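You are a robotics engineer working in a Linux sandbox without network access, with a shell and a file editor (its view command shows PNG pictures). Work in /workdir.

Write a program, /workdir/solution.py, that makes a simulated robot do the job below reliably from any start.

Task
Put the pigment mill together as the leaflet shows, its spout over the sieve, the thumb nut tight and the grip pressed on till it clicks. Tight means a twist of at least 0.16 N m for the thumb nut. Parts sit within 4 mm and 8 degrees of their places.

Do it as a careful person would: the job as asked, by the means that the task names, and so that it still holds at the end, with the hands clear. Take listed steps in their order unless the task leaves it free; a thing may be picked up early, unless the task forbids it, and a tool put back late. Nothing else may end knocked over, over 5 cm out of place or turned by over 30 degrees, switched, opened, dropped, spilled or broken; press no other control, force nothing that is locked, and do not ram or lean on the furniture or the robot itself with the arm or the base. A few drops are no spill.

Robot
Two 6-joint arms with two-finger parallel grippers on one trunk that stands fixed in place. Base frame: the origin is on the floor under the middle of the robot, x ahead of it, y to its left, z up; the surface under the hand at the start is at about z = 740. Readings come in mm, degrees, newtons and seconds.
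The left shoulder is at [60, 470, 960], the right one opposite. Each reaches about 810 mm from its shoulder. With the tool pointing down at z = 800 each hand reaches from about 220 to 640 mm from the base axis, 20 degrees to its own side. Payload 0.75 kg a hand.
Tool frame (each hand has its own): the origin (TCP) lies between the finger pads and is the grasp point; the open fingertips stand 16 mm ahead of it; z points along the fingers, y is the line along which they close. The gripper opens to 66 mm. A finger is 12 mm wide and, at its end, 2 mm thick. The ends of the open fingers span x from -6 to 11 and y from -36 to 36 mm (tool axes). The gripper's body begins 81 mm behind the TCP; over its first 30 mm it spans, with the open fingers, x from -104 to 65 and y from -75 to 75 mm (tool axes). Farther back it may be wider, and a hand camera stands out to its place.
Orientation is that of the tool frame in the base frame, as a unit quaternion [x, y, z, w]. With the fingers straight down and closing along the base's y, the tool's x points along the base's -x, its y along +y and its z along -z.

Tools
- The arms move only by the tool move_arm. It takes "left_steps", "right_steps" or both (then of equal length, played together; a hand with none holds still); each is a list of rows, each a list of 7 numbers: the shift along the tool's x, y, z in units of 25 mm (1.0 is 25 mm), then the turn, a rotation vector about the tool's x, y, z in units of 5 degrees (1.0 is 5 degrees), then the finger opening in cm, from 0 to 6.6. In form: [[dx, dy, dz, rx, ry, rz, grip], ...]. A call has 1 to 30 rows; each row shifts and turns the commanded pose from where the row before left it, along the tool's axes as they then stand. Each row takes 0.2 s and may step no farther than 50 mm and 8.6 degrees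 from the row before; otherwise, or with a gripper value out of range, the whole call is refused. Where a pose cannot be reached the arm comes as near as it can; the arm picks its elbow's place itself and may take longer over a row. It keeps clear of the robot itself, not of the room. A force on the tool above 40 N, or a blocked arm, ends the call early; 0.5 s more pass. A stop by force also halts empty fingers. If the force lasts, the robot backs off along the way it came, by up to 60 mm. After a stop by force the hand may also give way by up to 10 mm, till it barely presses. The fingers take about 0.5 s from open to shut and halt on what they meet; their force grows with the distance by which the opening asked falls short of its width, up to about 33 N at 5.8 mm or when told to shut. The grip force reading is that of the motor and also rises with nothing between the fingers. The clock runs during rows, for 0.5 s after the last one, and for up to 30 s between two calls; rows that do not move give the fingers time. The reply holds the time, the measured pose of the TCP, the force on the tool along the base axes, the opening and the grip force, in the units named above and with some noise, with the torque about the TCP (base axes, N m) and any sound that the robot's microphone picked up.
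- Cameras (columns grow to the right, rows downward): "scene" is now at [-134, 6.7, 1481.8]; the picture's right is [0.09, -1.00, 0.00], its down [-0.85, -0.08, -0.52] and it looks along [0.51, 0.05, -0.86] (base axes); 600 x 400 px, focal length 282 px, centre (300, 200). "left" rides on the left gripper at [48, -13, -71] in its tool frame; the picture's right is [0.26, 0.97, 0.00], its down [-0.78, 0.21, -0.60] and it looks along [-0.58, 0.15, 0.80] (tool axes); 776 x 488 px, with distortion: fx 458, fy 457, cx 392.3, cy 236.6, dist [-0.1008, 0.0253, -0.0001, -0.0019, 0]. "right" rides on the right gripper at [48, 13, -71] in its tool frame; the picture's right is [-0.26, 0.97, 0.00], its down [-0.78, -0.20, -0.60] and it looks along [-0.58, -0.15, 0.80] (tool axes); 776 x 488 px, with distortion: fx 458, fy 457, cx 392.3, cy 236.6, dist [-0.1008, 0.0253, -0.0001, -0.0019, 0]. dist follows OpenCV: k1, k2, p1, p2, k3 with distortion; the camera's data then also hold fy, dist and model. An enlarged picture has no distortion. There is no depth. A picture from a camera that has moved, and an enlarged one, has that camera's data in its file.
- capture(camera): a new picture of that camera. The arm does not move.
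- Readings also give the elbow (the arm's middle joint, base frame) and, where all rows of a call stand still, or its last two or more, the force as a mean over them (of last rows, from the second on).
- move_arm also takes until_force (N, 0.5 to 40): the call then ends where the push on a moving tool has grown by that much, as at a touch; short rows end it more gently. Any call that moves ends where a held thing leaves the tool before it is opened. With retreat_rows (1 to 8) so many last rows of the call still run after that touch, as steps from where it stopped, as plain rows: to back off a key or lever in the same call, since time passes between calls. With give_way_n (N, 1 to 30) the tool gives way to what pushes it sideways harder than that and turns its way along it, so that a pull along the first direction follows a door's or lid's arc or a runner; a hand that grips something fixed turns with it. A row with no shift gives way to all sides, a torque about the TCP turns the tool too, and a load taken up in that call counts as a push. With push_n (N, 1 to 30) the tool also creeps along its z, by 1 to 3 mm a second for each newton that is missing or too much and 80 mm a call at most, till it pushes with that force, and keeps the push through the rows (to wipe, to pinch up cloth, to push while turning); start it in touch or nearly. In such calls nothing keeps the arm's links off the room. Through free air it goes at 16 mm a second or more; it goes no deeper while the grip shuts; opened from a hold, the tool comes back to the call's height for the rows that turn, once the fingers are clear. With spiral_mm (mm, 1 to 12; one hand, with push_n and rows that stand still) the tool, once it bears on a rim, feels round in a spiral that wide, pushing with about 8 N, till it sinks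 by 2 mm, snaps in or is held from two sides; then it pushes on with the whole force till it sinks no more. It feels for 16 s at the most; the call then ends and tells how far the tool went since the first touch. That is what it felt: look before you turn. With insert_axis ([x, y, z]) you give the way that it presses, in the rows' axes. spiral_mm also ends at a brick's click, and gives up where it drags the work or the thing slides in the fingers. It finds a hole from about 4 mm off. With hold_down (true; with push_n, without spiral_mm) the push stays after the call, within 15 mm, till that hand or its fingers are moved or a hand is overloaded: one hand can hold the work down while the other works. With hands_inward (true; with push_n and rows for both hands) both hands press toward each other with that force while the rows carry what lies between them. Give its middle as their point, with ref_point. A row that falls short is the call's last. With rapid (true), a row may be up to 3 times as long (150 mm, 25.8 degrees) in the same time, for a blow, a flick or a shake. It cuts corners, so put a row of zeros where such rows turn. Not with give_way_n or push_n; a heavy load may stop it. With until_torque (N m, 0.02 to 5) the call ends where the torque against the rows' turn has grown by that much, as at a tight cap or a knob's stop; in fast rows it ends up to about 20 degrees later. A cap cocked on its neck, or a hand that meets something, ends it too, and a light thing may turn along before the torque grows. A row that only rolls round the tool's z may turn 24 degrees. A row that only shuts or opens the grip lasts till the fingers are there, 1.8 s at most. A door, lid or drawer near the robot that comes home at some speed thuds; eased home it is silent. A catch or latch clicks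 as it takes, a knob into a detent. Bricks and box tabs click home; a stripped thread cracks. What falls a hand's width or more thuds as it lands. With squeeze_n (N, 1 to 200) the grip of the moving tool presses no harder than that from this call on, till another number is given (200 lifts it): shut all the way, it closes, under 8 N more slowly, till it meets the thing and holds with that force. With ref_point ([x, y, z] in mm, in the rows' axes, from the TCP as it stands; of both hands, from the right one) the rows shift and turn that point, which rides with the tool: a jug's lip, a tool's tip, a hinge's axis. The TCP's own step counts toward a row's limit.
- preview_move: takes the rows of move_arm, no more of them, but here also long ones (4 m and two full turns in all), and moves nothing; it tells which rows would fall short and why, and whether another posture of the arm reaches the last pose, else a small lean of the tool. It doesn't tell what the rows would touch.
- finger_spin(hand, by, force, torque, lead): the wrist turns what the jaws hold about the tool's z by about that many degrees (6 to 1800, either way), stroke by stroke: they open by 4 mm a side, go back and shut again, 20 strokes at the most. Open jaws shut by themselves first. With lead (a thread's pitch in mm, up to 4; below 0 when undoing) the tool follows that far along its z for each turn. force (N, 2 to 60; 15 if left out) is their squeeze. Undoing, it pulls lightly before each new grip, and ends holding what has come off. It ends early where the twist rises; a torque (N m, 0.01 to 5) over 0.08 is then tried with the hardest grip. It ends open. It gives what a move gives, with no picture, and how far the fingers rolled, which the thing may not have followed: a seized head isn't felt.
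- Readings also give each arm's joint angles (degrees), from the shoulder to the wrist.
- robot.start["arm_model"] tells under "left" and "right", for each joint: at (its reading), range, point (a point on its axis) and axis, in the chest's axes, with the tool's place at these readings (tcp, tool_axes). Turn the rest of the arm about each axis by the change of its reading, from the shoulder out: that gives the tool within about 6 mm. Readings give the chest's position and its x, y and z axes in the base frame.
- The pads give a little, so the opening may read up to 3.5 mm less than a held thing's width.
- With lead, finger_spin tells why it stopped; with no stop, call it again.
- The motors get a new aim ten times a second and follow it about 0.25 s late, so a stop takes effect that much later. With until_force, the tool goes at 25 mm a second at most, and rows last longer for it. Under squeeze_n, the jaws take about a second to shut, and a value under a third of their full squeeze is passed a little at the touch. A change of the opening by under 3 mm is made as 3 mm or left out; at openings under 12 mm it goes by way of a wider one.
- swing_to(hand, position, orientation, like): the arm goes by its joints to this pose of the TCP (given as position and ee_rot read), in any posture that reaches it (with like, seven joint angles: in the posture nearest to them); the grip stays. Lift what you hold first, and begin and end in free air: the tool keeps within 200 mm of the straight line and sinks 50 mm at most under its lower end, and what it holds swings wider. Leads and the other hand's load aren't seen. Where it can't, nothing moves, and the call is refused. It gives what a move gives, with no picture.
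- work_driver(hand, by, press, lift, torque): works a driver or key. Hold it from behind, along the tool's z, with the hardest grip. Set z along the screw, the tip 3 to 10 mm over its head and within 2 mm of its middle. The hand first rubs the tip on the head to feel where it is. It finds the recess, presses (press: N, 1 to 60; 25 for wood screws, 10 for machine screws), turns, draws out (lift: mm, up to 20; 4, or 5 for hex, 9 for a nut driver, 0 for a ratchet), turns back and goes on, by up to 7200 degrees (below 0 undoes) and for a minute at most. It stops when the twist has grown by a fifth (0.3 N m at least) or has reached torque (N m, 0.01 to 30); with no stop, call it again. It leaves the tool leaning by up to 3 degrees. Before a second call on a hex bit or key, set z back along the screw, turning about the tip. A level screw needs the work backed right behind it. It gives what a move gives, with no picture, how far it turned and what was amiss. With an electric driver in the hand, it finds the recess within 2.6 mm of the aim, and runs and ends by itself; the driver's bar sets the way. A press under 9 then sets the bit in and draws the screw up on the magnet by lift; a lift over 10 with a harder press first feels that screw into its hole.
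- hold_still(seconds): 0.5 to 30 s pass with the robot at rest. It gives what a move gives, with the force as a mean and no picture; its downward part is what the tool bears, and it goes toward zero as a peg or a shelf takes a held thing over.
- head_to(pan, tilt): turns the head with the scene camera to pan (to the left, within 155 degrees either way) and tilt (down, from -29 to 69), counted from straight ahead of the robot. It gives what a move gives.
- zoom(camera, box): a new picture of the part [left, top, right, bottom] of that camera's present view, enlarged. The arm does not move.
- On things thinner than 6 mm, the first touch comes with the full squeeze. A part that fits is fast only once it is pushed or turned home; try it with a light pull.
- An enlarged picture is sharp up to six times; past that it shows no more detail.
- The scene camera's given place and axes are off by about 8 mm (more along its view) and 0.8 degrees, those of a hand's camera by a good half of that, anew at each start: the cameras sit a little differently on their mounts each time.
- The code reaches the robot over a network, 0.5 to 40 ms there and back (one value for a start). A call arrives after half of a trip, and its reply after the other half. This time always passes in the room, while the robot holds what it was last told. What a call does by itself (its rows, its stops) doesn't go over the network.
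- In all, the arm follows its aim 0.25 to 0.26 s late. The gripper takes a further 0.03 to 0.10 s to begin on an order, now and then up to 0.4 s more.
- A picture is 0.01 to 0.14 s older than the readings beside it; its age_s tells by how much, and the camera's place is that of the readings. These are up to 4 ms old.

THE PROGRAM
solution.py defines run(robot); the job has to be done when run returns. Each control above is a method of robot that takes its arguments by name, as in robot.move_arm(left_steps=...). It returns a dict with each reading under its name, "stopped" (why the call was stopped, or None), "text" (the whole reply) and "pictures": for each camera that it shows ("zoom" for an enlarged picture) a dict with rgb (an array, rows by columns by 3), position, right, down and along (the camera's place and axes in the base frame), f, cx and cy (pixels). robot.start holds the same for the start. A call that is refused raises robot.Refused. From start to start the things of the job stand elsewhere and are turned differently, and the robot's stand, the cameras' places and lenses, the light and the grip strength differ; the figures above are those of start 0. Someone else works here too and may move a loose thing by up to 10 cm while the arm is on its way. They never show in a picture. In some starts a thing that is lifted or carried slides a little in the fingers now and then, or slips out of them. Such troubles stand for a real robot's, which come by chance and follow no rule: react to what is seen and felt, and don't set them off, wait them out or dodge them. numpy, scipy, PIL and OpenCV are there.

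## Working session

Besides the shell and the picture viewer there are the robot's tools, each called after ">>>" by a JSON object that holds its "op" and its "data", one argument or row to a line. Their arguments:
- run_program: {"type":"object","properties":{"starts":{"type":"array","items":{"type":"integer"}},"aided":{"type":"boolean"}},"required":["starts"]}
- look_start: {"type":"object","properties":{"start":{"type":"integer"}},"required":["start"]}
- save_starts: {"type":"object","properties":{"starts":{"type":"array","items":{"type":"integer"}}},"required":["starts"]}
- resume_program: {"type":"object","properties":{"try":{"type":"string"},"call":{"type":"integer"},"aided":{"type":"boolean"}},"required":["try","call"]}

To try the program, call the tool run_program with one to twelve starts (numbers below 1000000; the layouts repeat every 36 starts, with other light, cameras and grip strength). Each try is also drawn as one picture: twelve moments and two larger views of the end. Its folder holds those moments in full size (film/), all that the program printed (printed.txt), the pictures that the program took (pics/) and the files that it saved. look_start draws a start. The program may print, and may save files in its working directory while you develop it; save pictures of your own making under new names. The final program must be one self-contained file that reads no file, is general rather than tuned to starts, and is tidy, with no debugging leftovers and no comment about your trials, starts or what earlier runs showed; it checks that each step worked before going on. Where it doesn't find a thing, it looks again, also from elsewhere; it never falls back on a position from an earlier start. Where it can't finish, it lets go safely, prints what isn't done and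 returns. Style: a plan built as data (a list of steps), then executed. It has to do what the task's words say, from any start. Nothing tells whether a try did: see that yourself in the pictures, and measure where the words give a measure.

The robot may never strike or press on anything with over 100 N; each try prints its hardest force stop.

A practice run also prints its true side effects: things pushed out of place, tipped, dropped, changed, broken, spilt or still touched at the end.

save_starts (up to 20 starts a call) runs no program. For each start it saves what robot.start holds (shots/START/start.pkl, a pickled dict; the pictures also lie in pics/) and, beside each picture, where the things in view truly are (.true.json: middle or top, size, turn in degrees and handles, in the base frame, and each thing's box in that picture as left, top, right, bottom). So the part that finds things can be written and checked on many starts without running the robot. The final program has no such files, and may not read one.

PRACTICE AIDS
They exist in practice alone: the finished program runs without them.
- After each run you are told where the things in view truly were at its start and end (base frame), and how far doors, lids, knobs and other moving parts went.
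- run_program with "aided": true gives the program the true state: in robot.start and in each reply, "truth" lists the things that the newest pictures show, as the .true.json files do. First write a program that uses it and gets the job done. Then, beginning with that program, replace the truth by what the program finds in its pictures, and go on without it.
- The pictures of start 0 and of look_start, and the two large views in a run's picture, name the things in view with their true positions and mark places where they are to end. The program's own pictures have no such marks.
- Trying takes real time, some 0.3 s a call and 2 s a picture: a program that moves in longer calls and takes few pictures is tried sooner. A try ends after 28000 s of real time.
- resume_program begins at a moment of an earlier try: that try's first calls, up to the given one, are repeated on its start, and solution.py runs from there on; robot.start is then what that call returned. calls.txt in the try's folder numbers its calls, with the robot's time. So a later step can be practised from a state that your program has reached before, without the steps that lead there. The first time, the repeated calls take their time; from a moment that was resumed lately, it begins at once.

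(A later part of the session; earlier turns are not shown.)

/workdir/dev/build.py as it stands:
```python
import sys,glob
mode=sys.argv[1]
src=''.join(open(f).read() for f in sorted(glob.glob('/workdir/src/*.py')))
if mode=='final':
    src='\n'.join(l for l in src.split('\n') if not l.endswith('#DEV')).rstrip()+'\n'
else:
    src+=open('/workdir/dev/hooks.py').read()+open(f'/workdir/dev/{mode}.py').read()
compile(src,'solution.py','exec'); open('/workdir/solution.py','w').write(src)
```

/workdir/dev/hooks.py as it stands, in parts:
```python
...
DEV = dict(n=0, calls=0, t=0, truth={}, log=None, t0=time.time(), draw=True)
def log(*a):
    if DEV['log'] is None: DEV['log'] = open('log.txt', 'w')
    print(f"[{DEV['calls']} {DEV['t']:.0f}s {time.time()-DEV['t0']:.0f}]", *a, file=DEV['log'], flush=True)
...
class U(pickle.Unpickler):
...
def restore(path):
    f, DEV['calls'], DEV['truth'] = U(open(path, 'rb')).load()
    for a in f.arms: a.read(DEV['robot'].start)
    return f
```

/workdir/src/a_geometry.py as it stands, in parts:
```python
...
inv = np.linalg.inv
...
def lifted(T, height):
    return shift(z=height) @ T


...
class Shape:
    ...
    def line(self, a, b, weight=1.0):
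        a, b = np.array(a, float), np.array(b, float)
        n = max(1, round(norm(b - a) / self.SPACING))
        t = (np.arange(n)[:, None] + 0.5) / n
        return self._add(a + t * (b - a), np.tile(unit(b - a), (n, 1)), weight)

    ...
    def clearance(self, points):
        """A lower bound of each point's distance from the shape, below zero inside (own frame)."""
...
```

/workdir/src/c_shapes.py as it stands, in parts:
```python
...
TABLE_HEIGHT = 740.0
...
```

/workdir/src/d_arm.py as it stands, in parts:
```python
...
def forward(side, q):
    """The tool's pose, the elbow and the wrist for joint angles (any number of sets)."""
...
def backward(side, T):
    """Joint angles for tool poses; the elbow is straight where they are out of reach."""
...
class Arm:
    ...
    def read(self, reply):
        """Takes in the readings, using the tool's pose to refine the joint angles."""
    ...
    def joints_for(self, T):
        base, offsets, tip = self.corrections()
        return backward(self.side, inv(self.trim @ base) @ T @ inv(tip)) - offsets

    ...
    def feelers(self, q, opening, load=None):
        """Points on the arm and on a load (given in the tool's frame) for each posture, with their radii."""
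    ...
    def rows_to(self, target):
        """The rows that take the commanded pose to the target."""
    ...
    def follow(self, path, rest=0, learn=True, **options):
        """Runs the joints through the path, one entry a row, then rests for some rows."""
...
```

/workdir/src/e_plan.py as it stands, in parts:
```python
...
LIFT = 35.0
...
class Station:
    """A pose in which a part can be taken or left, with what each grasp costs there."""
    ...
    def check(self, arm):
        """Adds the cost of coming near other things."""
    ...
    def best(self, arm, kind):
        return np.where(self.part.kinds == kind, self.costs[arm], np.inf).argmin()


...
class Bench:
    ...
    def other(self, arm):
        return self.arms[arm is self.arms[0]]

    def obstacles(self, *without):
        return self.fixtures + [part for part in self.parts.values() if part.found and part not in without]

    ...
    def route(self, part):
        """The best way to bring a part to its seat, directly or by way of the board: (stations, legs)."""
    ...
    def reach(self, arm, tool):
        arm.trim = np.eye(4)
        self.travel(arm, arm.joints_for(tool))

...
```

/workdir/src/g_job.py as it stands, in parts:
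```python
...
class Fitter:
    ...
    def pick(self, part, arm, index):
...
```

View /workdir/runs/012_start13/film.png

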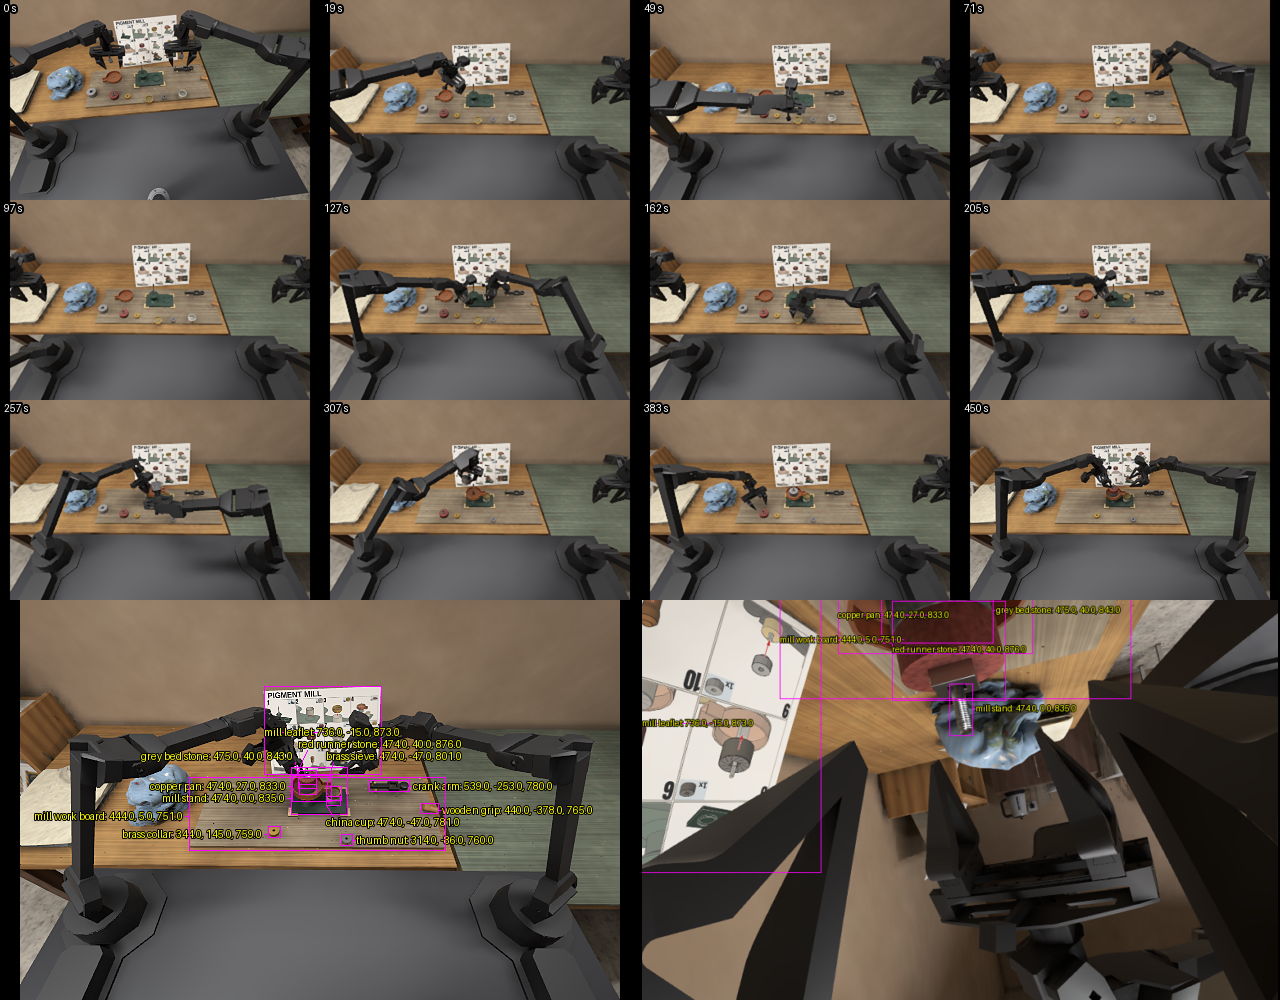

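```bash
cd /workdir && cat > dev/off.py <<'E'
import glob,sys
exec(''.join(open(f).read() for f in sorted(glob.glob('/workdir/src/*.py')))+open('/workdir/dev/hooks.py').read())
DEV['log']=sys.stdout
class Fake:
    start=None
DEV['robot']=Fake()
def load(path):
    return U(open(path,'rb')).load()[0]
E
cat > /tmp/t.py <<'E'
exec(open('/workdir/dev/off.py').read())
f=load('/workdir/runs/012_start13/ck_runner_stone.pkl'); b=f.bench; p=f.parts['crank']
here = Station(b, p, p.world, (LIFT,), TABLE_HEIGHT)
seat = Station(b, p, b.seat(p), (p.clear / 2, p.clear + 10), 752)
a=f.arms[1]
for s in here,seat:
    c=s.costs[a].copy(); s.check(a)
    for i in np.flatnonzero(np.isfinite(c)):
        q=a.joints_for(s.tools[i]); pts,r=a.feelers(q,58)
        print(i,s.tools[i][:3,2],c[i].round(2),s.costs[a][i].round(2),[round(float(clearance(pts,r,[t])[0]),1) for t in b.obstacles()])
E
python3 /tmp/t.py; sed -n 139,149p runs/012_start13/calls.txt | cut -c1-300; ls runs/012_start13
```

```text
12 [ 0.    0.71 -0.7 ] 0.64 0.64 [17.4, 30.0, 9.7, 30.0, 30.0, 30.0, 30.0, 30.0, 30.0, 30.0, 30.0, 8.5, 30.0, 30.0, 18.1]
13 [ 0.    0.62 -0.79] 0.45 0.45 [21.7, 30.0, 9.7, 30.0, 30.0, 30.0, 30.0, 30.0, 30.0, 30.0, 30.0, 9.2, 30.0, 30.0, 26.2]
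14 [ 0.    0.51 -0.86] 0.3 0.3 [21.8, 30.0, 9.8, 30.0, 30.0, 30.0, 30.0, 30.0, 30.0, 30.0, 30.0, 9.7, 30.0, 30.0, 30.0]
15 [ 0.01  0.39 -0.92] 0.18 0.18 [22.1, 30.0, 10.1, 30.0, 30.0, 30.0, 30.0, 30.0, 30.0, 30.0, 30.0, 9.8, 30.0, 30.0, 30.0]
16 [ 0.01  0.27 -0.96] 0.1 0.1 [22.4, 30.0, 10.4, 30.0, 30.0, 30.0, 30.0, 30.0, 30.0, 30.0, 30.0, 9.7, 30.0, 30.0, 30.0]
17 [ 0.01  0.14 -0.99] 0.04 0.04 [22.9, 30.0, 10.9, 30.0, 30.0, 30.0, 30.0, 30.0, 30.0, 30.0, 30.0, 9.7, 30.0, 30.0, 30.0]
18 [ 0.01  0.01 -1.  ] 0.02 0.02 [23.4, 30.0, 11.4, 30.0, 30.0, 30.0, 30.0, 30.0, 30.0, 30.0, 30.0, 9.7, 30.0, 30.0, 30.0]
19 [ 0.01 -0.12 -0.99] 0.04 0.04 [22.8, 30.0, 10.8, 30.0, 30.0, 30.0, 30.0, 30.0, 30.0, 30.0, 30.0, 9.4, 30.0, 30.0, 30.0]
20 [ 0.01 -0.25 -0.97] 0.09 0.09 [22.2, 30.0, 10.2, 30.0, 30.0, 30.0, 30.0, 30.0, 30.0, 30.0, 30.0, 9.1, 30.0, 30.0, 30.0]
21 [ 0.01 -0.37 -0.93] 0.23 0.23 [21.6, 30.0, 9.6, 30.0, 30.0, 30.0, 30.0, 30.0, 30.0, 30.0, 30.0, 5.9, 30.0, 30.0, 30.0]
22 [ 0.01 -0.49 -0.87] 1.34 inf [21.2, 30.0, 9.2, 30.0, 30.0, 30.0, 30.0, 30.0, 30.0, 30.0, 30.0, -0.3, 30.0, 30.0, 30.0]
51 [ 0.01 -0.49 -0.87] 1.99 1.99 [21.9, 30.0, 9.9, 30.0, 30.0, 30.0, 30.0, 27.8, 30.0, 30.0, 30.0, 9.7, 30.0, 30.0, 30.0]
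52 [ 0.01 -0.37 -0.93] 0.3 0.3 [22.1, 30.0, 10.1, 30.0, 30.0, 30.0, 30.0, 30.0, 30.0, 30.0, 30.0, 9.5, 30.0, 30.0, 30.0]
53 [ 0.01 -0.25 -0.97] 0.09 0.09 [22.5, 30.0, 10.5, 30.0, 30.0, 30.0, 30.0, 30.0, 30.0, 30.0, 30.0, 8.9, 30.0, 30.0, 30.0]
54 [ 0.01 -0.12 -0.99] 0.04 0.04 [22.9, 30.0, 10.9, 30.0, 30.0, 30.0, 30.0, 30.0, 30.0, 30.0, 30.0, 9.2, 30.0, 30.0, 30.0]
55 [ 0.01  0.01 -1.  ] 0.02 0.02 [23.4, 30.0, 11.4, 30.0, 30.0, 30.0, 30.0, 30.0, 30.0, 30.0, 30.0, 9.7, 30.0, 30.0, 30.0]
56 [ 0.01  0.14 -0.99] 0.04 0.04 [22.7, 30.0, 10.7, 30.0, 30.0, 30.0, 30.0, 30.0, 30.0, 30.0, 30.0, 9.7, 30.0, 30.0, 30.0]
57 [ 0.01  0.27 -0.96] 0.1 0.1 [22.1, 30.0, 10.1, 30.0, 30.0, 30.0, 30.0, 30.0, 30.0, 30.0, 30.0, 9.7, 30.0, 30.0, 30.0]
58 [ 0.01  0.39 -0.92] 0.18 0.18 [21.6, 30.0, 9.6, 30.0, 30.0, 30.0, 30.0, 30.0, 30.0, 30.0, 30.0, 9.8, 30.0, 30.0, 30.0]
59 [ 0.    0.51 -0.86] 0.3 0.3 [21.2, 30.0, 9.2, 30.0, 30.0, 30.0, 30.0, 30.0, 30.0, 30.0, 30.0, 9.5, 30.0, 30.0, 30.0]
60 [ 0.    0.62 -0.79] 0.45 0.45 [20.9, 30.0, 8.9, 30.0, 30.0, 30.0, 30.0, 30.0, 30.0, 30.0, 30.0, 9.0, 30.0, 30.0, 27.7]
61 [ 0.    0.71 -0.7 ] 0.64 0.64 [20.8, 30.0, 8.8, 30.0, 30.0, 30.0, 30.0, 30.0, 30.0, 30.0, 30.0, 8.8, 30.0, 30.0, 19.6]
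62 [ 0.   0.8 -0.6] 0.86 inf [10.1, 30.0, -1.9, 30.0, 30.0, 30.0, 30.0, 30.0, 30.0, 30.0, 30.0, 8.0, 30.0, 30.0, 11.4]
6 [ 0.  1. -0.] 2.41 inf [27.9, 30.0, 15.9, 9.9, -1.3, 30.0, -9.6, -9.1, 10.7, 13.8, -0.3, 30.0, 30.0, 30.0, 30.0]
7 [ 0.    0.99 -0.13] 2.02 inf [30.0, 30.0, 30.0, 25.4, 14.2, 30.0, 2.1, -0.2, 16.3, 15.6, -0.2, 30.0, 30.0, 30.0, 30.0]
8 [ 0.    0.97 -0.26] 1.67 3.65 [30.0, 30.0, 30.0, 30.0, 18.2, 30.0, 15.4, 11.3, 22.4, 20.1, 0.0, 30.0, 30.0, 30.0, 30.0]
9 [ 0.    0.92 -0.38] 1.35 3.01 [30.0, 30.0, 30.0, 30.0, 18.3, 30.0, 24.6, 21.2, 28.7, 24.4, 0.4, 30.0, 30.0, 30.0, 30.0]
10 [ 0.    0.87 -0.5 ] 1.07 2.93 [30.0, 30.0, 30.0, 30.0, 18.3, 30.0, 30.0, 30.0, 30.0, 24.1, 0.2, 30.0, 30.0, 30.0, 30.0]
11 [ 0.    0.79 -0.61] 0.82 2.81 [30.0, 30.0, 30.0, 30.0, 18.2, 30.0, 30.0, 30.0, 30.0, 23.9, 0.0, 30.0, 30.0, 30.0, 30.0]
12 [ 0.    0.71 -0.71] 0.64 inf [30.0, 30.0, 30.0, 30.0, 18.0, 30.0, 30.0, 30.0, 30.0, 23.9, -0.1, 30.0, 30.0, 30.0, 30.0]
13 [ 0.    0.61 -0.79] 1.12 inf [30.0, 30.0, 30.0, 30.0, 18.1, 30.0, 30.0, 30.0, 30.0, 23.9, -0.0, 30.0, 30.0, 30.0, 30.0]
60 [ 0.    0.61 -0.79] 1.49 inf [30.0, 30.0, 30.0, 30.0, 18.4, 30.0, 30.0, 30.0, 30.0, 23.1, -0.6, 30.0, 30.0, 30.0, 30.0]
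61 [ 0.    0.71 -0.71] 0.71 inf [30.0, 30.0, 30.0, 30.0, 18.2, 30.0, 30.0, 30.0, 30.0, 22.9, -0.8, 30.0, 30.0, 30.0, 30.0]
62 [ 0.    0.79 -0.61] 0.82 inf [30.0, 30.0, 30.0, 30.0, 18.3, 30.0, 30.0, 30.0, 30.0, 22.9, -0.6, 30.0, 30.0, 30.0, 30.0]
63 [ 0.    0.87 -0.5 ] 1.07 inf [30.0, 30.0, 30.0, 30.0, 18.5, 30.0, 30.0, 30.0, 18.1, 23.0, -0.5, 30.0, 30.0, 30.0, 30.0]
64 [ 0.    0.92 -0.38] 1.35 inf [30.0, 30.0, 30.0, 30.0, 18.5, 30.0, 30.0, 30.0, 5.9, 23.2, -0.3, 30.0, 30.0, 30.0, 30.0]
65 [ 0.    0.97 -0.26] 1.67 inf [30.0, 30.0, 30.0, 30.0, 18.5, 30.0, 30.0, 24.8, -0.2, 23.1, -0.2, 30.0, 30.0, 30.0, 30.0]
66 [ 0.    0.99 -0.13] 2.02 inf [30.0, 30.0, 30.0, 30.0, 18.4, 30.0, 27.3, 13.9, -5.1, 20.1, -0.2, 30.0, 30.0, 30.0, 30.0]
67 [0. 1. 0.] 2.4 inf [30.0, 30.0, 30.0, 30.0, 18.2, 30.0, 17.4, 4.0, -8.3, 16.0, -0.3, 30.0, 30.0, 30.0, 30.0]
68 [0.   0.99 0.13] 3.28 inf [30.0, 30.0, 30.0, 30.0, 18.4, 30.0, 4.8, -6.5, -7.6, 12.4, -0.5, 23.2, 30.0, 30.0, 30.0]
139 219.6 s capture
140 226.8 s move_arm
141 231.4 s move_arm
142 237.6 s move_arm
143 237.6 s capture
144 238.0 s capture
145 238.0 s zoom
146 239.5 s move_arm
147 241.1 s move_arm
148 242.4 s move_arm
149 242.4 s capture
001_mosaic.pkl
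calls.txt
ck_bed_stone.pkl
ck_cup.pkl
ck_pan.pkl
ck_ready.pkl
ck_runner_stone.pkl
ck_sieve.pkl
film
film.png
log.txt
pics
printed.txt
solution.py
v
```

```bash
cd /workdir && python3 - <<'E'
exec(open('/workdir/dev/off.py').read())
f,n,T=U(open('/workdir/runs/012_start13/ck_runner_stone.pkl','rb')).load()
for k,t in T.items(): print(k,t.get('centre'),t.get('size'),t.get('yaw'),t.get('tilt'))
E
cat >> dev/hooks.py <<'E'
def lag(a): return backward(a.side, a.aim) - a.q
def main(robot, body):
    DEV['robot'] = robot
    for t in robot.start.get('truth', []): DEV['truth'][t['name']] = t
    try: body(robot)
    except Exception: log(traceback.format_exc()); print(traceback.format_exc()[-200:])
def run(robot): main(robot, body)
E
cat > dev/e2.py <<'E'
def body(robot):
    f=restore('/workdir/runs/012_start13/ck_sieve.pkl'); b=f.bench
    old=f.link.call
    def call(control,**k):
        r=old(control,**k)
        if control not in('capture','zoom'): log('   ',control,[x for x in k],'L',lag(f.arms[0]),f.arms[0].way,'R',lag(f.arms[1]),r['left_position'],r['left_force'])
        return r
    f.link.call=call
    part=f.parts['pan']; stations,legs=b.route(part); _,arm,kind=legs[0]; index=stations[0].best(arm,kind)
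    seat=stations[1].tools[stations[1].best(arm, kind)] @ inv(part.grasps[index])
    f.pick(part,arm,index)
    b.reach(arm, lifted(seat, part.clear + 14) @ inv(part.T)); T=arm.tool.T
    arm.follow([],5); arm.follow([],5); arm.line(T); arm.line(lifted(T,4)); arm.line(T)
    o=b.other(arm); log('other')
    o.run([o.q+(5,0,0,0,0,0)]); o.run([o.q-(5,0,0,0,0,0)]); log('own')
    arm.follow([],5); arm.follow([],5); arm.line(T);  arm.line(lifted(T,4)); arm.line(T); log('extra',arm.extra)
    f.link.call('hold_still',seconds=1); arm.follow([],5);  f.link.call('hold_still',seconds=1); arm.follow([],5)
    arm.line(T);  arm.line(lifted(T,4)); arm.line(T)
E
python3 dev/build.py e2
```

```text
china cup [474.0, -47.0, 781.0] [50.0, 50.0, 34.0] 0.0 0
brass sieve [474.0, -47.0, 801.0] [52.0, 52.0, 20.0] 180.0 0
copper pan [474.0, 27.0, 833.0] [130.0, 104.0, 23.0] -90.0 0
grey bed stone [475.0, 40.0, 843.0] [57.0, 57.0, 32.0] 90.0 0
red runner stone [474.0, 40.0, 876.0] [58.0, 55.0, 34.0] 180.0 0
crank arm [539.0, -253.0, 780.0] [143.0, 38.0, 36.0] -90.0 0
brass collar [344.0, 145.0, 759.0] [34.0, 32.0, 14.0] -165.0 0
thumb nut [314.0, -86.0, 760.0] [32.0, 30.0, 17.0] 106.0 0
wooden grip [440.0, -378.0, 765.0] [27.0, 27.0, 50.0] -165.0 85
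mill stand [474.0, 0.0, 835.0] [190.0, 110.0, 167.0] -90.0 0
mill work board [444.0, 5.0, 751.0] [800.0, 300.0, 22.0] -90.0 0
mill leaflet [736.0, -15.0, 873.0] [420.0, 193.0, 265.0] -84.0 0
blue work t-shirt [482.0, 552.0, 784.0] None None None
```

>>> {"op": "resume_program", "data": {
  "try": "runs/012_start13",
  "call": 130,
  "aided": true
}}

```text
start 13: the program ran to its end; ended at 257 s after 30 calls; force stops 0; side effects: mill pan is still touched; picture: runs/013_start13/film.png
truly, at the start (base frame, mm): china cup middle [318.0, -202.0, 769.0], turned -153.0 degrees; brass sieve middle [307.0, 10.0, 762.0], turned -121.0 degrees; copper pan middle [507.0, 254.0, 763.0], turned 105.0 degrees; grey bed stone middle [388.0, 370.0, 768.0], turned 5.0 degrees; red runner stone middle [357.0, 230.0, 769.0], turned 116.0 degrees; crank arm middle [539.0, -253.0, 780.0], turned -90.0 degrees; brass collar middle [344.0, 145.0, 759.0], turned -165.0 degrees; thumb nut middle [314.0, -86.0, 760.0], turned 107.0 degrees; wooden grip middle [442.0, -378.0, 765.0], turned -107.0 degrees; mill stand middle [474.0, 0.0, 835.0], turned -90.0 degrees; mill work board middle [444.0, 5.0, 751.0], turned -90.0 degrees; mill leaflet middle [736.0, -15.0, 873.0], turned -84.0 degrees; blue work t-shirt middle [482.0, 552.0, 784.0], its own corners (two of the hem, then the upper outer ends) [[576.0, 560.0, 744.0], [472.0, 533.0, 742.0], [563.0, 681.0, 752.0], [551.0, 493.0, 741.0]], the middle of its top edge [372.0, 584.0, 744.0], 12% lying open
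truly, at the end (base frame, mm): china cup middle [474.0, -47.0, 781.0], turned 0.0 degrees; brass sieve middle [474.0, -47.0, 801.0], turned 180.0 degrees; copper pan middle [473.0, 28.0, 936.0], turned -90.0 degrees; grey bed stone middle [388.0, 370.0, 768.0], turned 5.0 degrees; red runner stone middle [357.0, 230.0, 769.0], turned 116.0 degrees; crank arm middle [539.0, -253.0, 780.0], turned -90.0 degrees; brass collar middle [344.0, 145.0, 759.0], turned -165.0 degrees; thumb nut middle [314.0, -86.0, 760.0], turned 107.0 degrees; wooden grip middle [440.0, -378.0, 765.0], turned -165.0 degrees; mill stand middle [474.0, 0.0, 835.0], turned -90.0 degrees; mill work board middle [444.0, 5.0, 751.0], turned -90.0 degrees; mill leaflet middle [736.0, -15.0, 873.0], turned -84.0 degrees
```

```bash
cd /workdir/runs && ls | tail -2; cut -c1-260 013*/log.txt
```

```text
012_start13
013_start13
[130 0s 171] route pan 4.02 [(np.float64(4.02), 'left')] [array([524.59, 240.34, 751.37]), array([487.03,  37.89, 821.8 ])]
[131 205s 176]     move_arm ['right_steps'] L [ 0.09 -0.47 -1.07  0.24  0.1  -0.31] [ 1.  1. -1.  1. -1. -1.] R [-0.62 -0.55  0.17 -0.06 -0.09 -0.47] [395.5, 65.2, 906.4] [-2.4, 0.5, 0.6]
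[132 212s 181]     move_arm ['left_steps'] L [ 0.09 -0.59 -0.94 -0.53  0.19  0.11] [ 1.  1. -1. -1.  1.  1.] R [-0.61 -0.51  0.04 -0.05 -0.12 -0.46] [538.8, 195.0, 816.6] [-4.8, 5.2, 1.5]
[133 212s 182] #1 spot pan 0.8 [-1.56 -0.75  2.05 -0.14  0.16 -0.22]
[134 214s 184]     move_arm ['left_steps'] L [-0.41 -0.88  0.07 -0.2  -0.01 -0.08] [-1.  1.  1. -1. -1.  1.] R [-0.56 -0.53  0.03 -0.07 -0.16 -0.44] [545.6, 210.7, 788.7] [2.0, -1.0, 2.0]
[135 214s 185] #2 spot pan 0.79 [-0.08 -0.16  0.25 -0.12 -0.01  0.33]
[136 216s 187]     move_arm ['left_steps'] L [-0.42 -0.6  -0.12 -0.09  0.01 -0.09] [-1.  1.  1. -1. -1.  1.] R [-0.55 -0.51 -0.01 -0.06 -0.15 -0.43] [551.1, 220.3, 773.4] [1.5, -2.6, 3.9]
[136 216s 187]   settle [-0.15 -0.57  0.47 -0.12  0.14 -0.06]
[137 217s 190]     move_arm ['left_steps'] L [-0.35 -0.6  -0.12 -0.11  0.01 -0.11] [-1.  1.  1. -1. -1.  1.] R [-0.52 -0.51 -0.02 -0.07 -0.14 -0.48] [551.4, 220.8, 773.5] [-2.3, 0.5, 5.3]
[137 217s 190] width 2.7
[138 220s 194]     move_arm ['left_steps'] L [-0.28 -2.53 -1.08 -0.23  0.29 -0.6 ] [-1. -1. -1.  1.  1. -1.] R [-0.5  -0.5  -0.04 -0.08 -0.15 -0.42] [548.5, 222.3, 795.9] [1.5, -1.3, -6.0]
[139 220s 195] #3 hand pan 0.73 [ 0.98 -0.42 -0.99 -0.09  0.02 -0.8 ]
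[140 227s 205]     move_arm ['left_steps'] L [  1.69  -4.14   3.87  14.69  12.76 -64.41] [ 1. -1.  1.  1.  1. -1.] R [-0.5  -0.47 -0.07 -0.08 -0.18 -0.42] [522.2, 95.5, 937.0] [-1.6, 0.2, -4.3]
[141 232s 210]     move_arm ['left_steps'] L [ 0.16 -1.76 -0.34  0.7   0.23 -0.56] [ 1. -1.  1.  1.  1. -1.] R [-0.44 -0.45 -0.09 -0.09 -0.18 -0.39] [440.5, 78.5, 956.8] [6.4, -4.7, 0.0]
[142 233s 211]     move_arm ['left_steps'] L [ 0.15 -1.73 -0.42  0.7   0.25 -0.56] [ 1. -1.  1.  1.  1. -1.] R [-0.44 -0.45 -0.09 -0.09 -0.18 -0.39] [440.3, 78.5, 956.7] [6.7, -4.1, -0.3]
[143 235s 212]     move_arm ['left_steps'] L [ 0.13 -1.73 -0.44  0.7   0.24 -0.56] [ 1. -1.  1.  1.  1. -1.] R [-0.44 -0.45 -0.09 -0.09 -0.18 -0.39] [440.1, 78.5, 956.6] [6.1, -3.3, 0.5]
[144 236s 213]     move_arm ['left_steps'] L [-0.03 -1.19 -1.24  0.6   0.44 -0.3 ] [ 0.42 -0.23 -1.    0.97  1.   -0.81] R [-0.44 -0.45 -0.09 -0.09 -0.18 -0.39] [441.0, 78.8, 955.9] [2.3, -1.7, -0.3]
[145 237s 214]     move_arm ['left_steps'] L [-0.15 -0.85 -1.85  0.56  0.59  0.53] [-0.12  0.46 -1.    1.    1.    1.  ] R [-0.44 -0.44 -0.1  -0.09 -0.19 -0.39] [439.8, 79.6, 957.1] [-6.4, 5.2, -3.4]
[146 238s 216]     move_arm ['left_steps'] L [-0.21 -0.67 -0.87  0.54  0.14  0.3 ] [-0.23  1.   -0.23  1.   -1.    1.  ] R [-0.44 -0.44 -0.1  -0.09 -0.19 -0.39] [441.0, 78.0, 956.1] [-2.5, 0.2, 0.9]
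[146 238s 216] other
[147 240s 217]     move_arm ['right_steps'] L [-0.2  -0.69 -0.89  0.54  0.17  0.32] [-0.23  1.   -0.23  1.   -1.    1.  ] R [-0.12 -0.19 -0.09  0.13 -0.17 -0.36] [441.1, 78.1, 955.8] [-1.6, 1.1, 0.4]
[148 241s 219]     move_arm ['right_steps'] L [-0.17 -0.74 -0.87  0.5   0.18  0.33] [-0.23  1.   -0.23  1.   -1.    1.  ] R [-0.15 -0.09 -0.22 -0.01 -0.08  0.23] [441.3, 78.1, 955.5] [-0.6, 1.2, -0.9]
[148 241s 219] own
[149 243s 220]     move_arm ['left_steps'] L [-0.17 -0.76 -0.89  0.51  0.18  0.34] [-0.23  1.   -0.23  1.   -1.    1.  ] R [-0.13 -0.07 -0.27  0.01 -0.06  0.23] [441.3, 78.2, 955.2] [-0.8, 0.3, -0.5]
[150 244s 221]     move_arm ['left_steps'] L [-0.17 -0.77 -0.9   0.51  0.19  0.35] [-0.23  1.   -0.23  1.   -1.    1.  ] R [-0.13 -0.07 -0.29  0.01 -0.05  0.23] [441.3, 78.2, 955.0] [-1.2, 0.4, -1.2]
[151 245s 223]     move_arm ['left_steps'] L [-0.14 -1.77 -1.12  0.59  0.56  0.37] [-0.16 -1.    0.18  1.    1.    1.  ] R [-0.11 -0.06 -0.31  0.   -0.05  0.19] [440.0, 79.4, 953.0] [7.2, -4.2, -2.0]
[152 246s 224]     move_arm ['left_steps'] L [-0.04 -1.85 -0.82  0.65 -0.1   0.01] [ 0.16 -1.   -1.    1.    1.    1.  ] R [-0.11 -0.08 -0.33 -0.   -0.07  0.19] [440.7, 79.4, 962.0] [-5.3, 3.0, -4.2]
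[153 248s 225]     move_arm ['left_steps'] L [ 0.11 -1.85 -1.13  0.61  0.43 -0.18] [ 1. -1.  1.  1. -1. -1.] R [-0.11 -0.07 -0.37 -0.   -0.07  0.19] [439.0, 79.3, 951.0] [11.4, -8.1, -0.5]
[153 248s 225] extra [[-0.16 -0.72 -0.73 -0.11  0.29 -0.2 ]
 [-0.07 -1.02 -0.74  0.49  0.14 -0.03]]
[154 249s 227]     hold_still ['seconds'] L [ 0.1  -1.82 -1.16  0.61  0.44 -0.18] [ 1. -1.  1.  1. -1. -1.] R [-0.1  -0.06 -0.39  0.01 -0.07  0.2 ] [438.9, 79.3, 951.1] [10.2, -7.4, -0.6]
[155 251s 228]     move_arm ['left_steps'] L [ 0.11 -1.77 -1.23  0.58  0.48 -0.16] [ 1. -1.  1.  1. -1. -1.] R [-0.05 -0.06 -0.41 -0.01 -0.06  0.22] [438.8, 79.3, 951.2] [9.2, -6.4, -1.1]
[156 252s 230]     hold_still ['seconds'] L [ 0.12 -1.77 -1.25  0.52  0.45 -0.18] [ 1. -1.  1.  1. -1. -1.] R [-0.05 -0.02 -0.44 -0.01 -0.05  0.22] [438.6, 79.3, 951.3] [9.6, -5.5, -0.2]
[157 254s 231]     move_arm ['left_steps'] L [ 0.11 -1.75 -1.26  0.52  0.44 -0.19] [ 1. -1.  1.  1. -1. -1.] R [-0.05 -0.   -0.45 -0.01 -0.04  0.22] [438.5, 79.3, 951.4] [9.1, -6.3, -1.2]
[158 255s 232]     move_arm ['left_steps'] L [-0.06 -1.75 -0.8   0.44 -0.12  0.01] [ 0.3  -0.93 -1.   -0.37  1.    1.  ] R [-0.03 -0.01 -0.47  0.   -0.03  0.23] [440.9, 79.5, 957.9] [-5.6, 3.5, -4.5]
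[159 256s 233]     move_arm ['left_steps'] L [-0.2  -1.83 -0.88  0.8  -0.14  0.21] [-0.25 -1.   -1.    1.    1.    1.  ] R [-0.03 -0.01 -0.47  0.   -0.03  0.23] [440.4, 79.2, 960.8] [-5.1, 4.0, -4.5]
[160 257s 235]     move_arm ['left_steps'] L [-0.3  -1.73 -0.72  0.81  0.27 -0.36] [-0.69 -1.    1.    1.   -1.   -1.  ] R [-0.03  0.01 -0.5   0.    0.01  0.23] [440.0, 79.2, 955.6] [10.0, -7.3, 0.1]
```

```bash
cd /workdir && cat > dev/e2.py <<'E'
def body(robot):
    f=restore('/workdir/runs/012_start13/ck_sieve.pkl'); b=f.bench
    part=f.parts['pan']; stations,legs=b.route(part); _,arm,kind=legs[0]; index=stations[0].best(arm,kind)
    seat=stations[1].tools[stations[1].best(arm, kind)] @ inv(part.grasps[index])
    f.pick(part,arm,index)
    b.reach(arm, lifted(seat, part.clear + 44) @ inv(part.T)); T=arm.tool.T
    c0=backward(arm.side,arm.aim); q0=arm.q.copy(); log('q0',q0,'lag',c0-q0)
    def go(d,n=1,rest=0):
        rows=[]; a=backward(arm.side,arm.aim)
        for i in range(n): rows+=arm.rows_to(forward(arm.side,a+(c0+d-a)*(i+1)/n)[0])
        rows+=[[0.]*7]*rest
        r=f.link.call('move_arm',left_steps=rows); log('cmd',d,'q',arm.q-q0,'lag',lag(arm),r['left_force'])
    for e in (np.array([0,1,0,0,0,0.]),np.array([0,0,1,0,0,0.]),np.array([1,0,0,1,1,1.])):
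        for v in (.4,.8,1.2,1.6,2,2.4,2,1.6,1.2,.8,.4,0,-.4,-.8,-1.2,-1.6,-1.2,-.8,-.4,0): go(e*v,2)
        log('')
E
python3 dev/build.py e2
```

```text
(no output)
```

>>> {"op": "resume_program", "data": {
  "try": "runs/012_start13",
  "call": 130,
  "aided": true
}}

```text
start 13: the program ran to its end; ended at 289 s after 72 calls; force stops 0; side effects: mill pan is still touched; picture: runs/014_start13/film.png
truly, at the start (base frame, mm): china cup middle [318.0, -202.0, 769.0], turned -153.0 degrees; brass sieve middle [307.0, 10.0, 762.0], turned -121.0 degrees; copper pan middle [507.0, 254.0, 763.0], turned 105.0 degrees; grey bed stone middle [388.0, 370.0, 768.0], turned 5.0 degrees; red runner stone middle [357.0, 230.0, 769.0], turned 116.0 degrees; crank arm middle [539.0, -253.0, 780.0], turned -90.0 degrees; brass collar middle [344.0, 145.0, 759.0], turned -165.0 degrees; thumb nut middle [314.0, -86.0, 760.0], turned 107.0 degrees; wooden grip middle [442.0, -378.0, 765.0], turned -107.0 degrees; mill stand middle [474.0, 0.0, 835.0], turned -90.0 degrees; mill work board middle [444.0, 5.0, 751.0], turned -90.0 degrees; mill leaflet middle [736.0, -15.0, 873.0], turned -84.0 degrees; blue work t-shirt middle [482.0, 552.0, 784.0], its own corners (two of the hem, then the upper outer ends) [[576.0, 560.0, 744.0], [472.0, 533.0, 742.0], [563.0, 681.0, 752.0], [551.0, 493.0, 741.0]], the middle of its top edge [372.0, 584.0, 744.0], 12% lying open
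truly, at the end (base frame, mm): china cup middle [474.0, -47.0, 781.0], turned 0.0 degrees; brass sieve middle [474.0, -47.0, 801.0], turned 180.0 degrees; copper pan middle [479.0, 31.0, 958.0], turned -91.0 degrees; grey bed stone middle [388.0, 370.0, 768.0], turned 5.0 degrees; red runner stone middle [357.0, 230.0, 769.0], turned 116.0 degrees; crank arm middle [539.0, -253.0, 780.0], turned -90.0 degrees; brass collar middle [344.0, 145.0, 759.0], turned -165.0 degrees; thumb nut middle [314.0, -86.0, 760.0], turned 107.0 degrees; wooden grip middle [440.0, -378.0, 765.0], turned -165.0 degrees; mill stand middle [474.0, 0.0, 835.0], turned -90.0 degrees; mill work board middle [444.0, 5.0, 751.0], turned -90.0 degrees; mill leaflet middle [736.0, -15.0, 873.0], turned -84.0 degrees
```

```bash
cd /workdir/runs && cut -c1-260 014*/log.txt | tail -n +7
```

```text
[140 221s 26] #3 hand pan 0.75 [ 0.84 -0.19  0.59 -1.16 -0.37 -1.29]
[142 232s 37] q0 [ 34.58  46.78  35.81  31.75 102.   -98.12] lag [-0.24 -0.83 -0.8   0.69  0.16 -0.46]
[143 233s 38] cmd [0.  0.4 0.  0.  0.  0. ] q [ 0.    0.1   0.6  -0.04 -0.22 -0.45] lag [-0.24 -0.53 -1.4   0.74  0.37 -0.01] [-10.9, 7.2, -4.4]
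[144 234s 39] cmd [0.  0.8 0.  0.  0.  0. ] q [ 0.    0.31  0.7   0.06 -0.39 -0.44] lag [-0.24 -0.34 -1.5   0.63  0.55 -0.02] [-8.3, 4.4, -2.8]
[145 235s 40] cmd [0.  1.2 0.  0.  0.  0. ] q [ 0.01  0.41  1.4   0.02 -0.89 -0.55] lag [-0.24 -0.04 -2.2   0.67  1.04  0.08] [4.6, -2.5, 1.3]
[146 236s 41] cmd [0.  1.6 0.  0.  0.  0. ] q [ 0.01  1.43  0.51  0.07  0.01 -0.54] lag [-0.24 -0.65 -1.31  0.63  0.15  0.08] [-12.4, 9.3, -4.4]
[147 237s 42] cmd [0. 2. 0. 0. 0. 0.] q [ 0.02  1.45  0.51  0.05 -0.39 -0.6 ] lag [-0.25 -0.28 -1.31  0.65  0.55  0.14] [0.6, -0.4, 0.7]
[148 238s 42] cmd [0.  2.4 0.  0.  0.  0. ] q [ 0.02  1.99  0.78  0.08 -0.48 -0.59] lag [-0.26 -0.42 -1.58  0.62  0.64  0.12] [-9.8, 6.0, -3.4]
[149 239s 43] cmd [0. 2. 0. 0. 0. 0.] q [ 0.02  2.01  0.69  0.05 -0.24 -0.56] lag [-0.26 -0.84 -1.49  0.64  0.4   0.1 ] [-9.4, 6.4, -4.4]
[150 240s 44] cmd [0.  1.6 0.  0.  0.  0. ] q [-0.01  2.06 -0.18  0.07  0.36 -0.33] lag [-0.22 -1.29 -0.62  0.62 -0.2  -0.13] [-11.3, 7.8, -4.3]
[151 241s 45] cmd [0.  1.2 0.  0.  0.  0. ] q [-0.03  2.07 -0.13  0.26  0.22 -0.36] lag [-0.21 -1.69 -0.67  0.44 -0.06 -0.11] [-1.6, 1.6, -3.6]
[152 242s 46] cmd [0.  0.8 0.  0.  0.  0. ] q [ 0.    2.05 -0.58  0.25  0.44 -0.35] lag [-0.24 -2.08 -0.22  0.45 -0.28 -0.11] [3.7, -2.6, -1.5]
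[153 242s 46] cmd [0.  0.4 0.  0.  0.  0. ] q [-0.01  2.05 -0.61  0.25  0.49 -0.34] lag [-0.23 -2.47 -0.19  0.44 -0.33 -0.12] [9.4, -7.6, -0.7]
[154 243s 47] cmd [0. 0. 0. 0. 0. 0.] q [-0.03  1.17  0.47  0.16 -0.19 -0.49] lag [-0.21 -1.99 -1.27  0.54  0.34  0.03] [14.5, -10.0, 0.8]
[155 244s 48] cmd [-0.  -0.4 -0.  -0.  -0.  -0. ] q [-0.04  1.1   0.39  0.21  0.06 -0.45] lag [-0.2  -2.32 -1.19  0.48  0.09 -0.02] [4.1, -1.5, -3.6]
[156 245s 49] cmd [-0.  -0.8 -0.  -0.  -0.  -0. ] q [-0.08  0.63  0.38  0.22 -0.02 -0.45] lag [-0.16 -2.26 -1.18  0.47  0.18 -0.01] [6.6, -4.3, -1.6]
[157 246s 50] cmd [-0.  -1.2 -0.  -0.  -0.  -0. ] q [-0.07  0.65 -0.59  0.25  0.71 -0.33] lag [-0.17 -2.67 -0.21  0.44 -0.55 -0.14] [-1.7, 1.0, -4.8]
[158 247s 50] cmd [-0.  -1.6 -0.  -0.  -0.  -0. ] q [-0.05  0.12 -0.49  0.15  0.12 -0.28] lag [-0.19 -2.55 -0.31  0.54  0.03 -0.18] [15.6, -9.5, 1.1]
[159 248s 51] cmd [-0.  -1.2 -0.  -0.  -0.  -0. ] q [-0.06  0.08  0.35  0.11 -0.48 -0.29] lag [-0.18 -2.11 -1.15  0.58  0.63 -0.17] [15.0, -9.8, 1.5]
[160 249s 52] cmd [-0.  -0.8 -0.  -0.  -0.  -0. ] q [-0.06  0.09  0.18  0.17 -0.12 -0.29] lag [-0.18 -1.72 -0.98  0.53  0.27 -0.17] [-6.0, 3.4, -4.5]
[161 250s 53] cmd [-0.  -0.4 -0.  -0.  -0.  -0. ] q [-0.08  0.18 -0.91  0.18  0.47  0.07] lag [-0.16 -1.41  0.11  0.51 -0.31 -0.54] [-12.1, 8.8, -4.9]
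[162 251s 54] cmd [0. 0. 0. 0. 0. 0.] q [-0.09  0.2  -0.38  0.2  -0.07  0.05] lag [-0.15 -1.03 -0.42  0.49  0.22 -0.52] [0.9, -1.2, 0.2]
[162 251s 54] 
[163 252s 54] cmd [0.  0.  0.4 0.  0.  0. ] q [-0.03  0.32 -0.38  0.08  0.32 -0.07] lag [-0.21 -1.15 -0.03  0.61 -0.17 -0.39] [0.6, -0.4, 0.6]
[164 253s 55] cmd [0.  0.  0.8 0.  0.  0. ] q [-0.05  0.35  0.52  0.18  0.32 -0.41] lag [-0.19 -1.17 -0.52  0.51 -0.16 -0.06] [-10.7, 7.1, -5.1]
[165 254s 56] cmd [0.  0.  1.2 0.  0.  0. ] q [-0.06  0.32  1.48  0.18 -0.22 -0.45] lag [-0.18 -1.15 -1.08  0.52  0.37 -0.01] [7.8, -5.5, 0.4]
[166 254s 57] cmd [0.  0.  1.6 0.  0.  0. ] q [-0.06  0.3   2.51  0.21 -0.57 -0.45] lag [-0.18 -1.12 -1.71  0.48  0.72 -0.01] [9.4, -7.5, -0.1]
[167 255s 57] cmd [0. 0. 2. 0. 0. 0.] q [-0.05  0.27  2.56  0.19 -0.41 -0.6 ] lag [-0.19 -1.1  -1.36  0.5   0.57  0.13] [1.6, -2.1, -1.0]
[168 256s 58] cmd [0.  0.  2.4 0.  0.  0. ] q [-0.06  0.25  3.13  0.28 -0.72 -0.54] lag [-0.18 -1.08 -1.53  0.41  0.88  0.07] [5.9, -3.4, -0.1]
[169 257s 59] cmd [0. 0. 2. 0. 0. 0.] q [-0.06  0.31  2.38  0.26  0.16 -0.55] lag [-0.18 -1.14 -1.18  0.43 -0.    0.09] [-10.2, 6.4, -5.1]
[170 258s 60] cmd [0.  0.  1.6 0.  0.  0. ] q [-0.09  0.28  2.05  0.3  -0.14 -0.57] lag [-0.15 -1.11 -1.25  0.39  0.29  0.11] [2.2, -2.1, -0.4]
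[171 259s 60] cmd [0.  0.  1.2 0.  0.  0. ] q [-0.07  0.29  0.98  0.27  0.49 -0.36] lag [-0.17 -1.12 -0.58  0.43 -0.33 -0.1 ] [-8.9, 4.8, -3.9]
[172 260s 61] cmd [0.  0.  0.8 0.  0.  0. ] q [-0.07  0.58 -0.18  0.27  0.74 -0.23] lag [-0.17 -1.4   0.18  0.43 -0.58 -0.23] [-8.0, 6.1, -2.9]
[173 261s 62] cmd [0.  0.  0.4 0.  0.  0. ] q [-0.1   0.58 -0.1   0.29  0.27 -0.32] lag [-0.14 -1.41 -0.3   0.41 -0.11 -0.15] [6.2, -4.5, -0.1]
[174 262s 63] cmd [0. 0. 0. 0. 0. 0.] q [-0.08  0.56 -0.2   0.29  0.36 -0.22] lag [-0.16 -1.39 -0.6   0.4  -0.2  -0.24] [-9.4, 7.0, -4.8]
[175 263s 64] cmd [-0.  -0.  -0.4 -0.  -0.  -0. ] q [-0.09  0.69 -1.41  0.16  0.71 -0.08] lag [-0.14 -1.52  0.21  0.53 -0.55 -0.39] [-9.7, 7.0, -4.0]
[176 264s 64] cmd [-0.  -0.  -0.8 -0.  -0.  -0. ] q [-0.11  0.7  -1.43  0.16  0.47 -0.06] lag [-0.13 -1.53 -0.17  0.53 -0.31 -0.4 ] [-7.2, 4.8, -3.8]
[177 265s 65] cmd [-0.  -0.  -1.2 -0.  -0.  -0. ] q [-0.09  0.65 -0.32  0.17 -0.75 -0.44] lag [-0.15 -1.48 -1.68  0.52  0.9  -0.03] [11.9, -7.3, 0.7]
[178 266s 66] cmd [-0.  -0.  -1.6 -0.  -0.  -0. ] q [-0.1   0.69 -1.62  0.16  0.3  -0.44] lag [-0.14 -1.52 -0.78  0.53 -0.14 -0.03] [-2.3, 2.0, -2.9]
[179 267s 67] cmd [-0.  -0.  -1.2 -0.  -0.  -0. ] q [-0.11  0.68 -1.6   0.18  0.22 -0.46] lag [-0.13 -1.51 -0.4   0.51 -0.06 -0.01] [6.7, -4.5, 0.8]
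[180 268s 68] cmd [-0.  -0.  -0.8 -0.  -0.  -0. ] q [-0.1   0.64 -0.7   0.15 -0.13 -0.5 ] lag [-0.14 -1.46 -0.9   0.54  0.28  0.04] [5.9, -3.3, -0.6]
[181 269s 69] cmd [-0.  -0.  -0.4 -0.  -0.  -0. ] q [-0.09  0.65 -0.04  0.14 -0.45 -0.49] lag [-0.15 -1.48 -1.16  0.55  0.61  0.03] [10.8, -5.9, 0.9]
[182 270s 69] cmd [0. 0. 0. 0. 0. 0.] q [-0.11  0.66 -0.38  0.2   0.41 -0.43] lag [-0.13 -1.49 -0.42  0.49 -0.25 -0.03] [-9.9, 6.6, -5.0]
[182 270s 69] 
[183 270s 70] cmd [0.4 0.  0.  0.4 0.4 0.4] q [-0.07  0.64 -0.19  0.28  0.24 -0.25] lag [ 0.23 -1.47 -0.61  0.81  0.31  0.18] [8.3, -4.1, -0.2]
[184 271s 71] cmd [0.8 0.  0.  0.8 0.8 0.8] q [0.45 0.62 0.1  0.77 0.8  0.32] lag [ 0.11 -1.44 -0.9   0.73  0.16  0.01] [-2.6, 1.5, -3.0]
[185 272s 72] cmd [1.2 0.  0.  1.2 1.2 1.2] q [ 0.87  0.58 -0.53  1.37  1.44  0.8 ] lag [ 0.09 -1.41 -0.27  0.53 -0.08 -0.06] [-12.0, 8.3, -4.4]
[186 273s 73] cmd [1.6 0.  0.  1.6 1.6 1.6] q [ 1.11  0.59 -0.59  1.65  1.59  0.98] lag [ 0.25 -1.42 -0.21  0.64  0.16  0.16] [5.4, -2.4, 0.6]
[187 274s 74] cmd [2. 0. 0. 2. 2. 2.] q [ 1.63  0.57 -0.26  1.76  2.23  1.6 ] lag [ 0.13 -1.4  -0.54  0.93 -0.07 -0.06] [-1.8, 2.5, -2.1]
[188 275s 75] cmd [2.4 0.  0.  2.4 2.4 2.4] q [ 1.99  0.57 -0.82  2.58  2.95  2.26] lag [ 0.17 -1.39  0.02  0.51 -0.39 -0.33] [-11.3, 9.4, -4.6]
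[189 276s 76] cmd [2. 0. 0. 2. 2. 2.] q [ 2.    0.6  -0.99  2.49  2.6   2.16] lag [-0.24 -1.43  0.19  0.21 -0.44 -0.63] [2.9, -2.3, 0.2]
[190 278s 77] cmd [1.6 0.  0.  1.6 1.6 1.6] q [ 1.66  0.61 -0.77  2.04  2.32  1.77] lag [-0.3  -1.44 -0.03  0.25 -0.57 -0.63] [-11.2, 8.0, -5.1]
[191 278s 78] cmd [1.2 0.  0.  1.2 1.2 1.2] q [ 1.3   0.65 -0.78  1.61  1.51  1.34] lag [-0.34 -1.47 -0.02  0.29 -0.15 -0.6 ] [5.1, -3.5, 1.9]
[192 279s 79] cmd [0.8 0.  0.  0.8 0.8 0.8] q [ 1.04  0.67 -0.82  1.22  1.39  0.92] lag [-0.48 -1.5   0.02  0.27 -0.43 -0.59] [-5.6, 3.7, -1.9]
[193 280s 80] cmd [0.4 0.  0.  0.4 0.4 0.4] q [ 0.54  0.71 -0.22  0.92  0.66  0.44] lag [-0.38 -1.53 -0.58  0.18 -0.11 -0.51] [-7.2, 4.4, -4.3]
[194 281s 81] cmd [0. 0. 0. 0. 0. 0.] q [ 0.22  0.74 -0.73  0.28  0.16  0.15] lag [-0.45 -1.57 -0.07  0.41 -0.01 -0.61] [6.0, -4.8, 1.1]
[195 282s 82] cmd [-0.4 -0.  -0.  -0.4 -0.4 -0.4] q [-0.28  0.76 -0.29  0.01 -0.13 -0.54] lag [-0.35 -1.59 -0.51  0.28 -0.11 -0.33] [2.0, -2.2, -1.3]
[196 283s 83] cmd [-0.8 -0.  -0.  -0.8 -0.8 -0.8] q [-0.55  0.75 -0.28 -0.61 -0.82 -0.65] lag [-0.49 -1.57 -0.52  0.51  0.17 -0.62] [9.0, -6.5, 0.5]
[197 284s 83] cmd [-1.2 -0.  -0.  -1.2 -1.2 -1.2] q [-1.02  0.82 -0.68 -0.72 -0.37 -0.88] lag [-0.42 -1.64 -0.12  0.21 -0.67 -0.78] [-8.1, 3.9, -3.7]
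[198 285s 84] cmd [-1.6 -0.  -0.  -1.6 -1.6 -1.6] q [-1.55  0.84 -0.41 -1.11 -1.41 -1.6 ] lag [-0.29 -1.66 -0.39  0.2  -0.04 -0.47] [0.0, -0.8, -1.8]
[199 286s 85] cmd [-1.2 -0.  -0.  -1.2 -1.2 -1.2] q [-1.57  0.78  0.32 -1.09 -1.53 -1.59] lag [ 0.13 -1.6  -1.12  0.58  0.48 -0.08] [12.7, -8.1, 0.7]
[200 287s 86] cmd [-0.8 -0.  -0.  -0.8 -0.8 -0.8] q [-1.12  0.74  0.08 -0.81 -0.94 -1.26] lag [ 0.09 -1.56 -0.88  0.7   0.3  -0.01] [3.7, -0.9, -1.3]
[201 288s 87] cmd [-0.4 -0.  -0.  -0.4 -0.4 -0.4] q [-0.69  0.73 -0.24 -0.55 -0.35 -0.86] lag [ 0.05 -1.55 -0.56  0.84  0.11 -0.01] [3.5, -1.6, -1.9]
[202 289s 88] cmd [0. 0. 0. 0. 0. 0.] q [-0.4   0.73 -0.31 -0.02  0.29 -0.48] lag [ 0.16 -1.56 -0.49  0.72 -0.13  0.01] [-6.7, 4.3, -5.0]
[202 289s 88] 
```

```bash
cd /workdir && cat > dev/e2.py <<'E'
def body(robot):
    f=restore('/workdir/runs/012_start13/ck_sieve.pkl'); b=f.bench
    part=f.parts['pan']; arm=f.arms[0]; arm.opening=0
    c0=np.array([ 34.58,46.78,35.81,31.75,102.,-98.12])+[-0.24,-0.83,-0.8,0.69,0.16,-0.46]; arm.aim=forward(arm.side,c0)[0]
    q0=arm.q.copy(); log('q0',q0,'lag',c0-q0)
    def go(d,n=1,rest=0):
        rows=[]; a=backward(arm.side,arm.aim)
        for i in range(n): rows+=arm.rows_to(forward(arm.side,a+(c0+d-a)*(i+1)/n)[0])
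        rows+=[[0.]*7]*rest
        r=f.link.call('move_arm',left_steps=rows); log('cmd',d,'q',arm.q-q0,'lag',lag(arm),r['left_force'])
    def sw(d):
        arm.aim=forward(arm.side,c0+d)[0]
        r=f.link.call("swing_to", hand=arm.name, position=arm.aim[:3, 3].tolist(), like=np.insert(arm.q, 2, 0).tolist(), orientation=Rotation.from_matrix(arm.aim[:3, :3]).as_quat().tolist())
        log('sw ',d,'q',arm.q-q0,'lag',lag(arm),r['left_force'])
    E=np.eye(6)
    log('roll'); [go(E[5]*v) for v in (.5,1,1.5,2,1.5,1,.5,0)]
    log('tiny'); [go(E[0]*v) for v in (.002,0,.002,0,.002,0)]
    log('waist+rest'); [go(E[0]*v,1,3) for v in (.5,1,1.5,2,1.5,1,.5,0)]
    log('swing waist'); [sw(E[0]*v) for v in (.5,1,1.5,2,1.5,1,.5,0)]
    log('swing elbow'); [sw(E[2]*v) for v in (.3,.6,.9,1.2,1.5,1.8,1.5,1.2,.9,.6,.3,0,-.3,-.6,-.9)]
    log('swing shoulder'); [sw(E[1]*v-.9*E[2]) for v in (.4,.8,1.2,1.6,2,2.4,2,1.6,1.2,.8,.4,0,-.4,-.8,-1.2)]
E
python3 dev/build.py e2; sed -n 1,3p runs/014_start13/calls.txt;  sed -n 138,146p runs/014_start13/calls.txt
```

```text
1 1.3 s swing_to
2 5.5 s move_arm
3 6.2 s swing_to
138 218.3 s move_arm
139 220.6 s move_arm
140 220.6 s capture
141 228.1 s move_arm
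142 232.2 s move_arm
143 233.1 s move_arm
144 234.0 s move_arm
145 234.9 s move_arm
146 235.8 s move_arm
```

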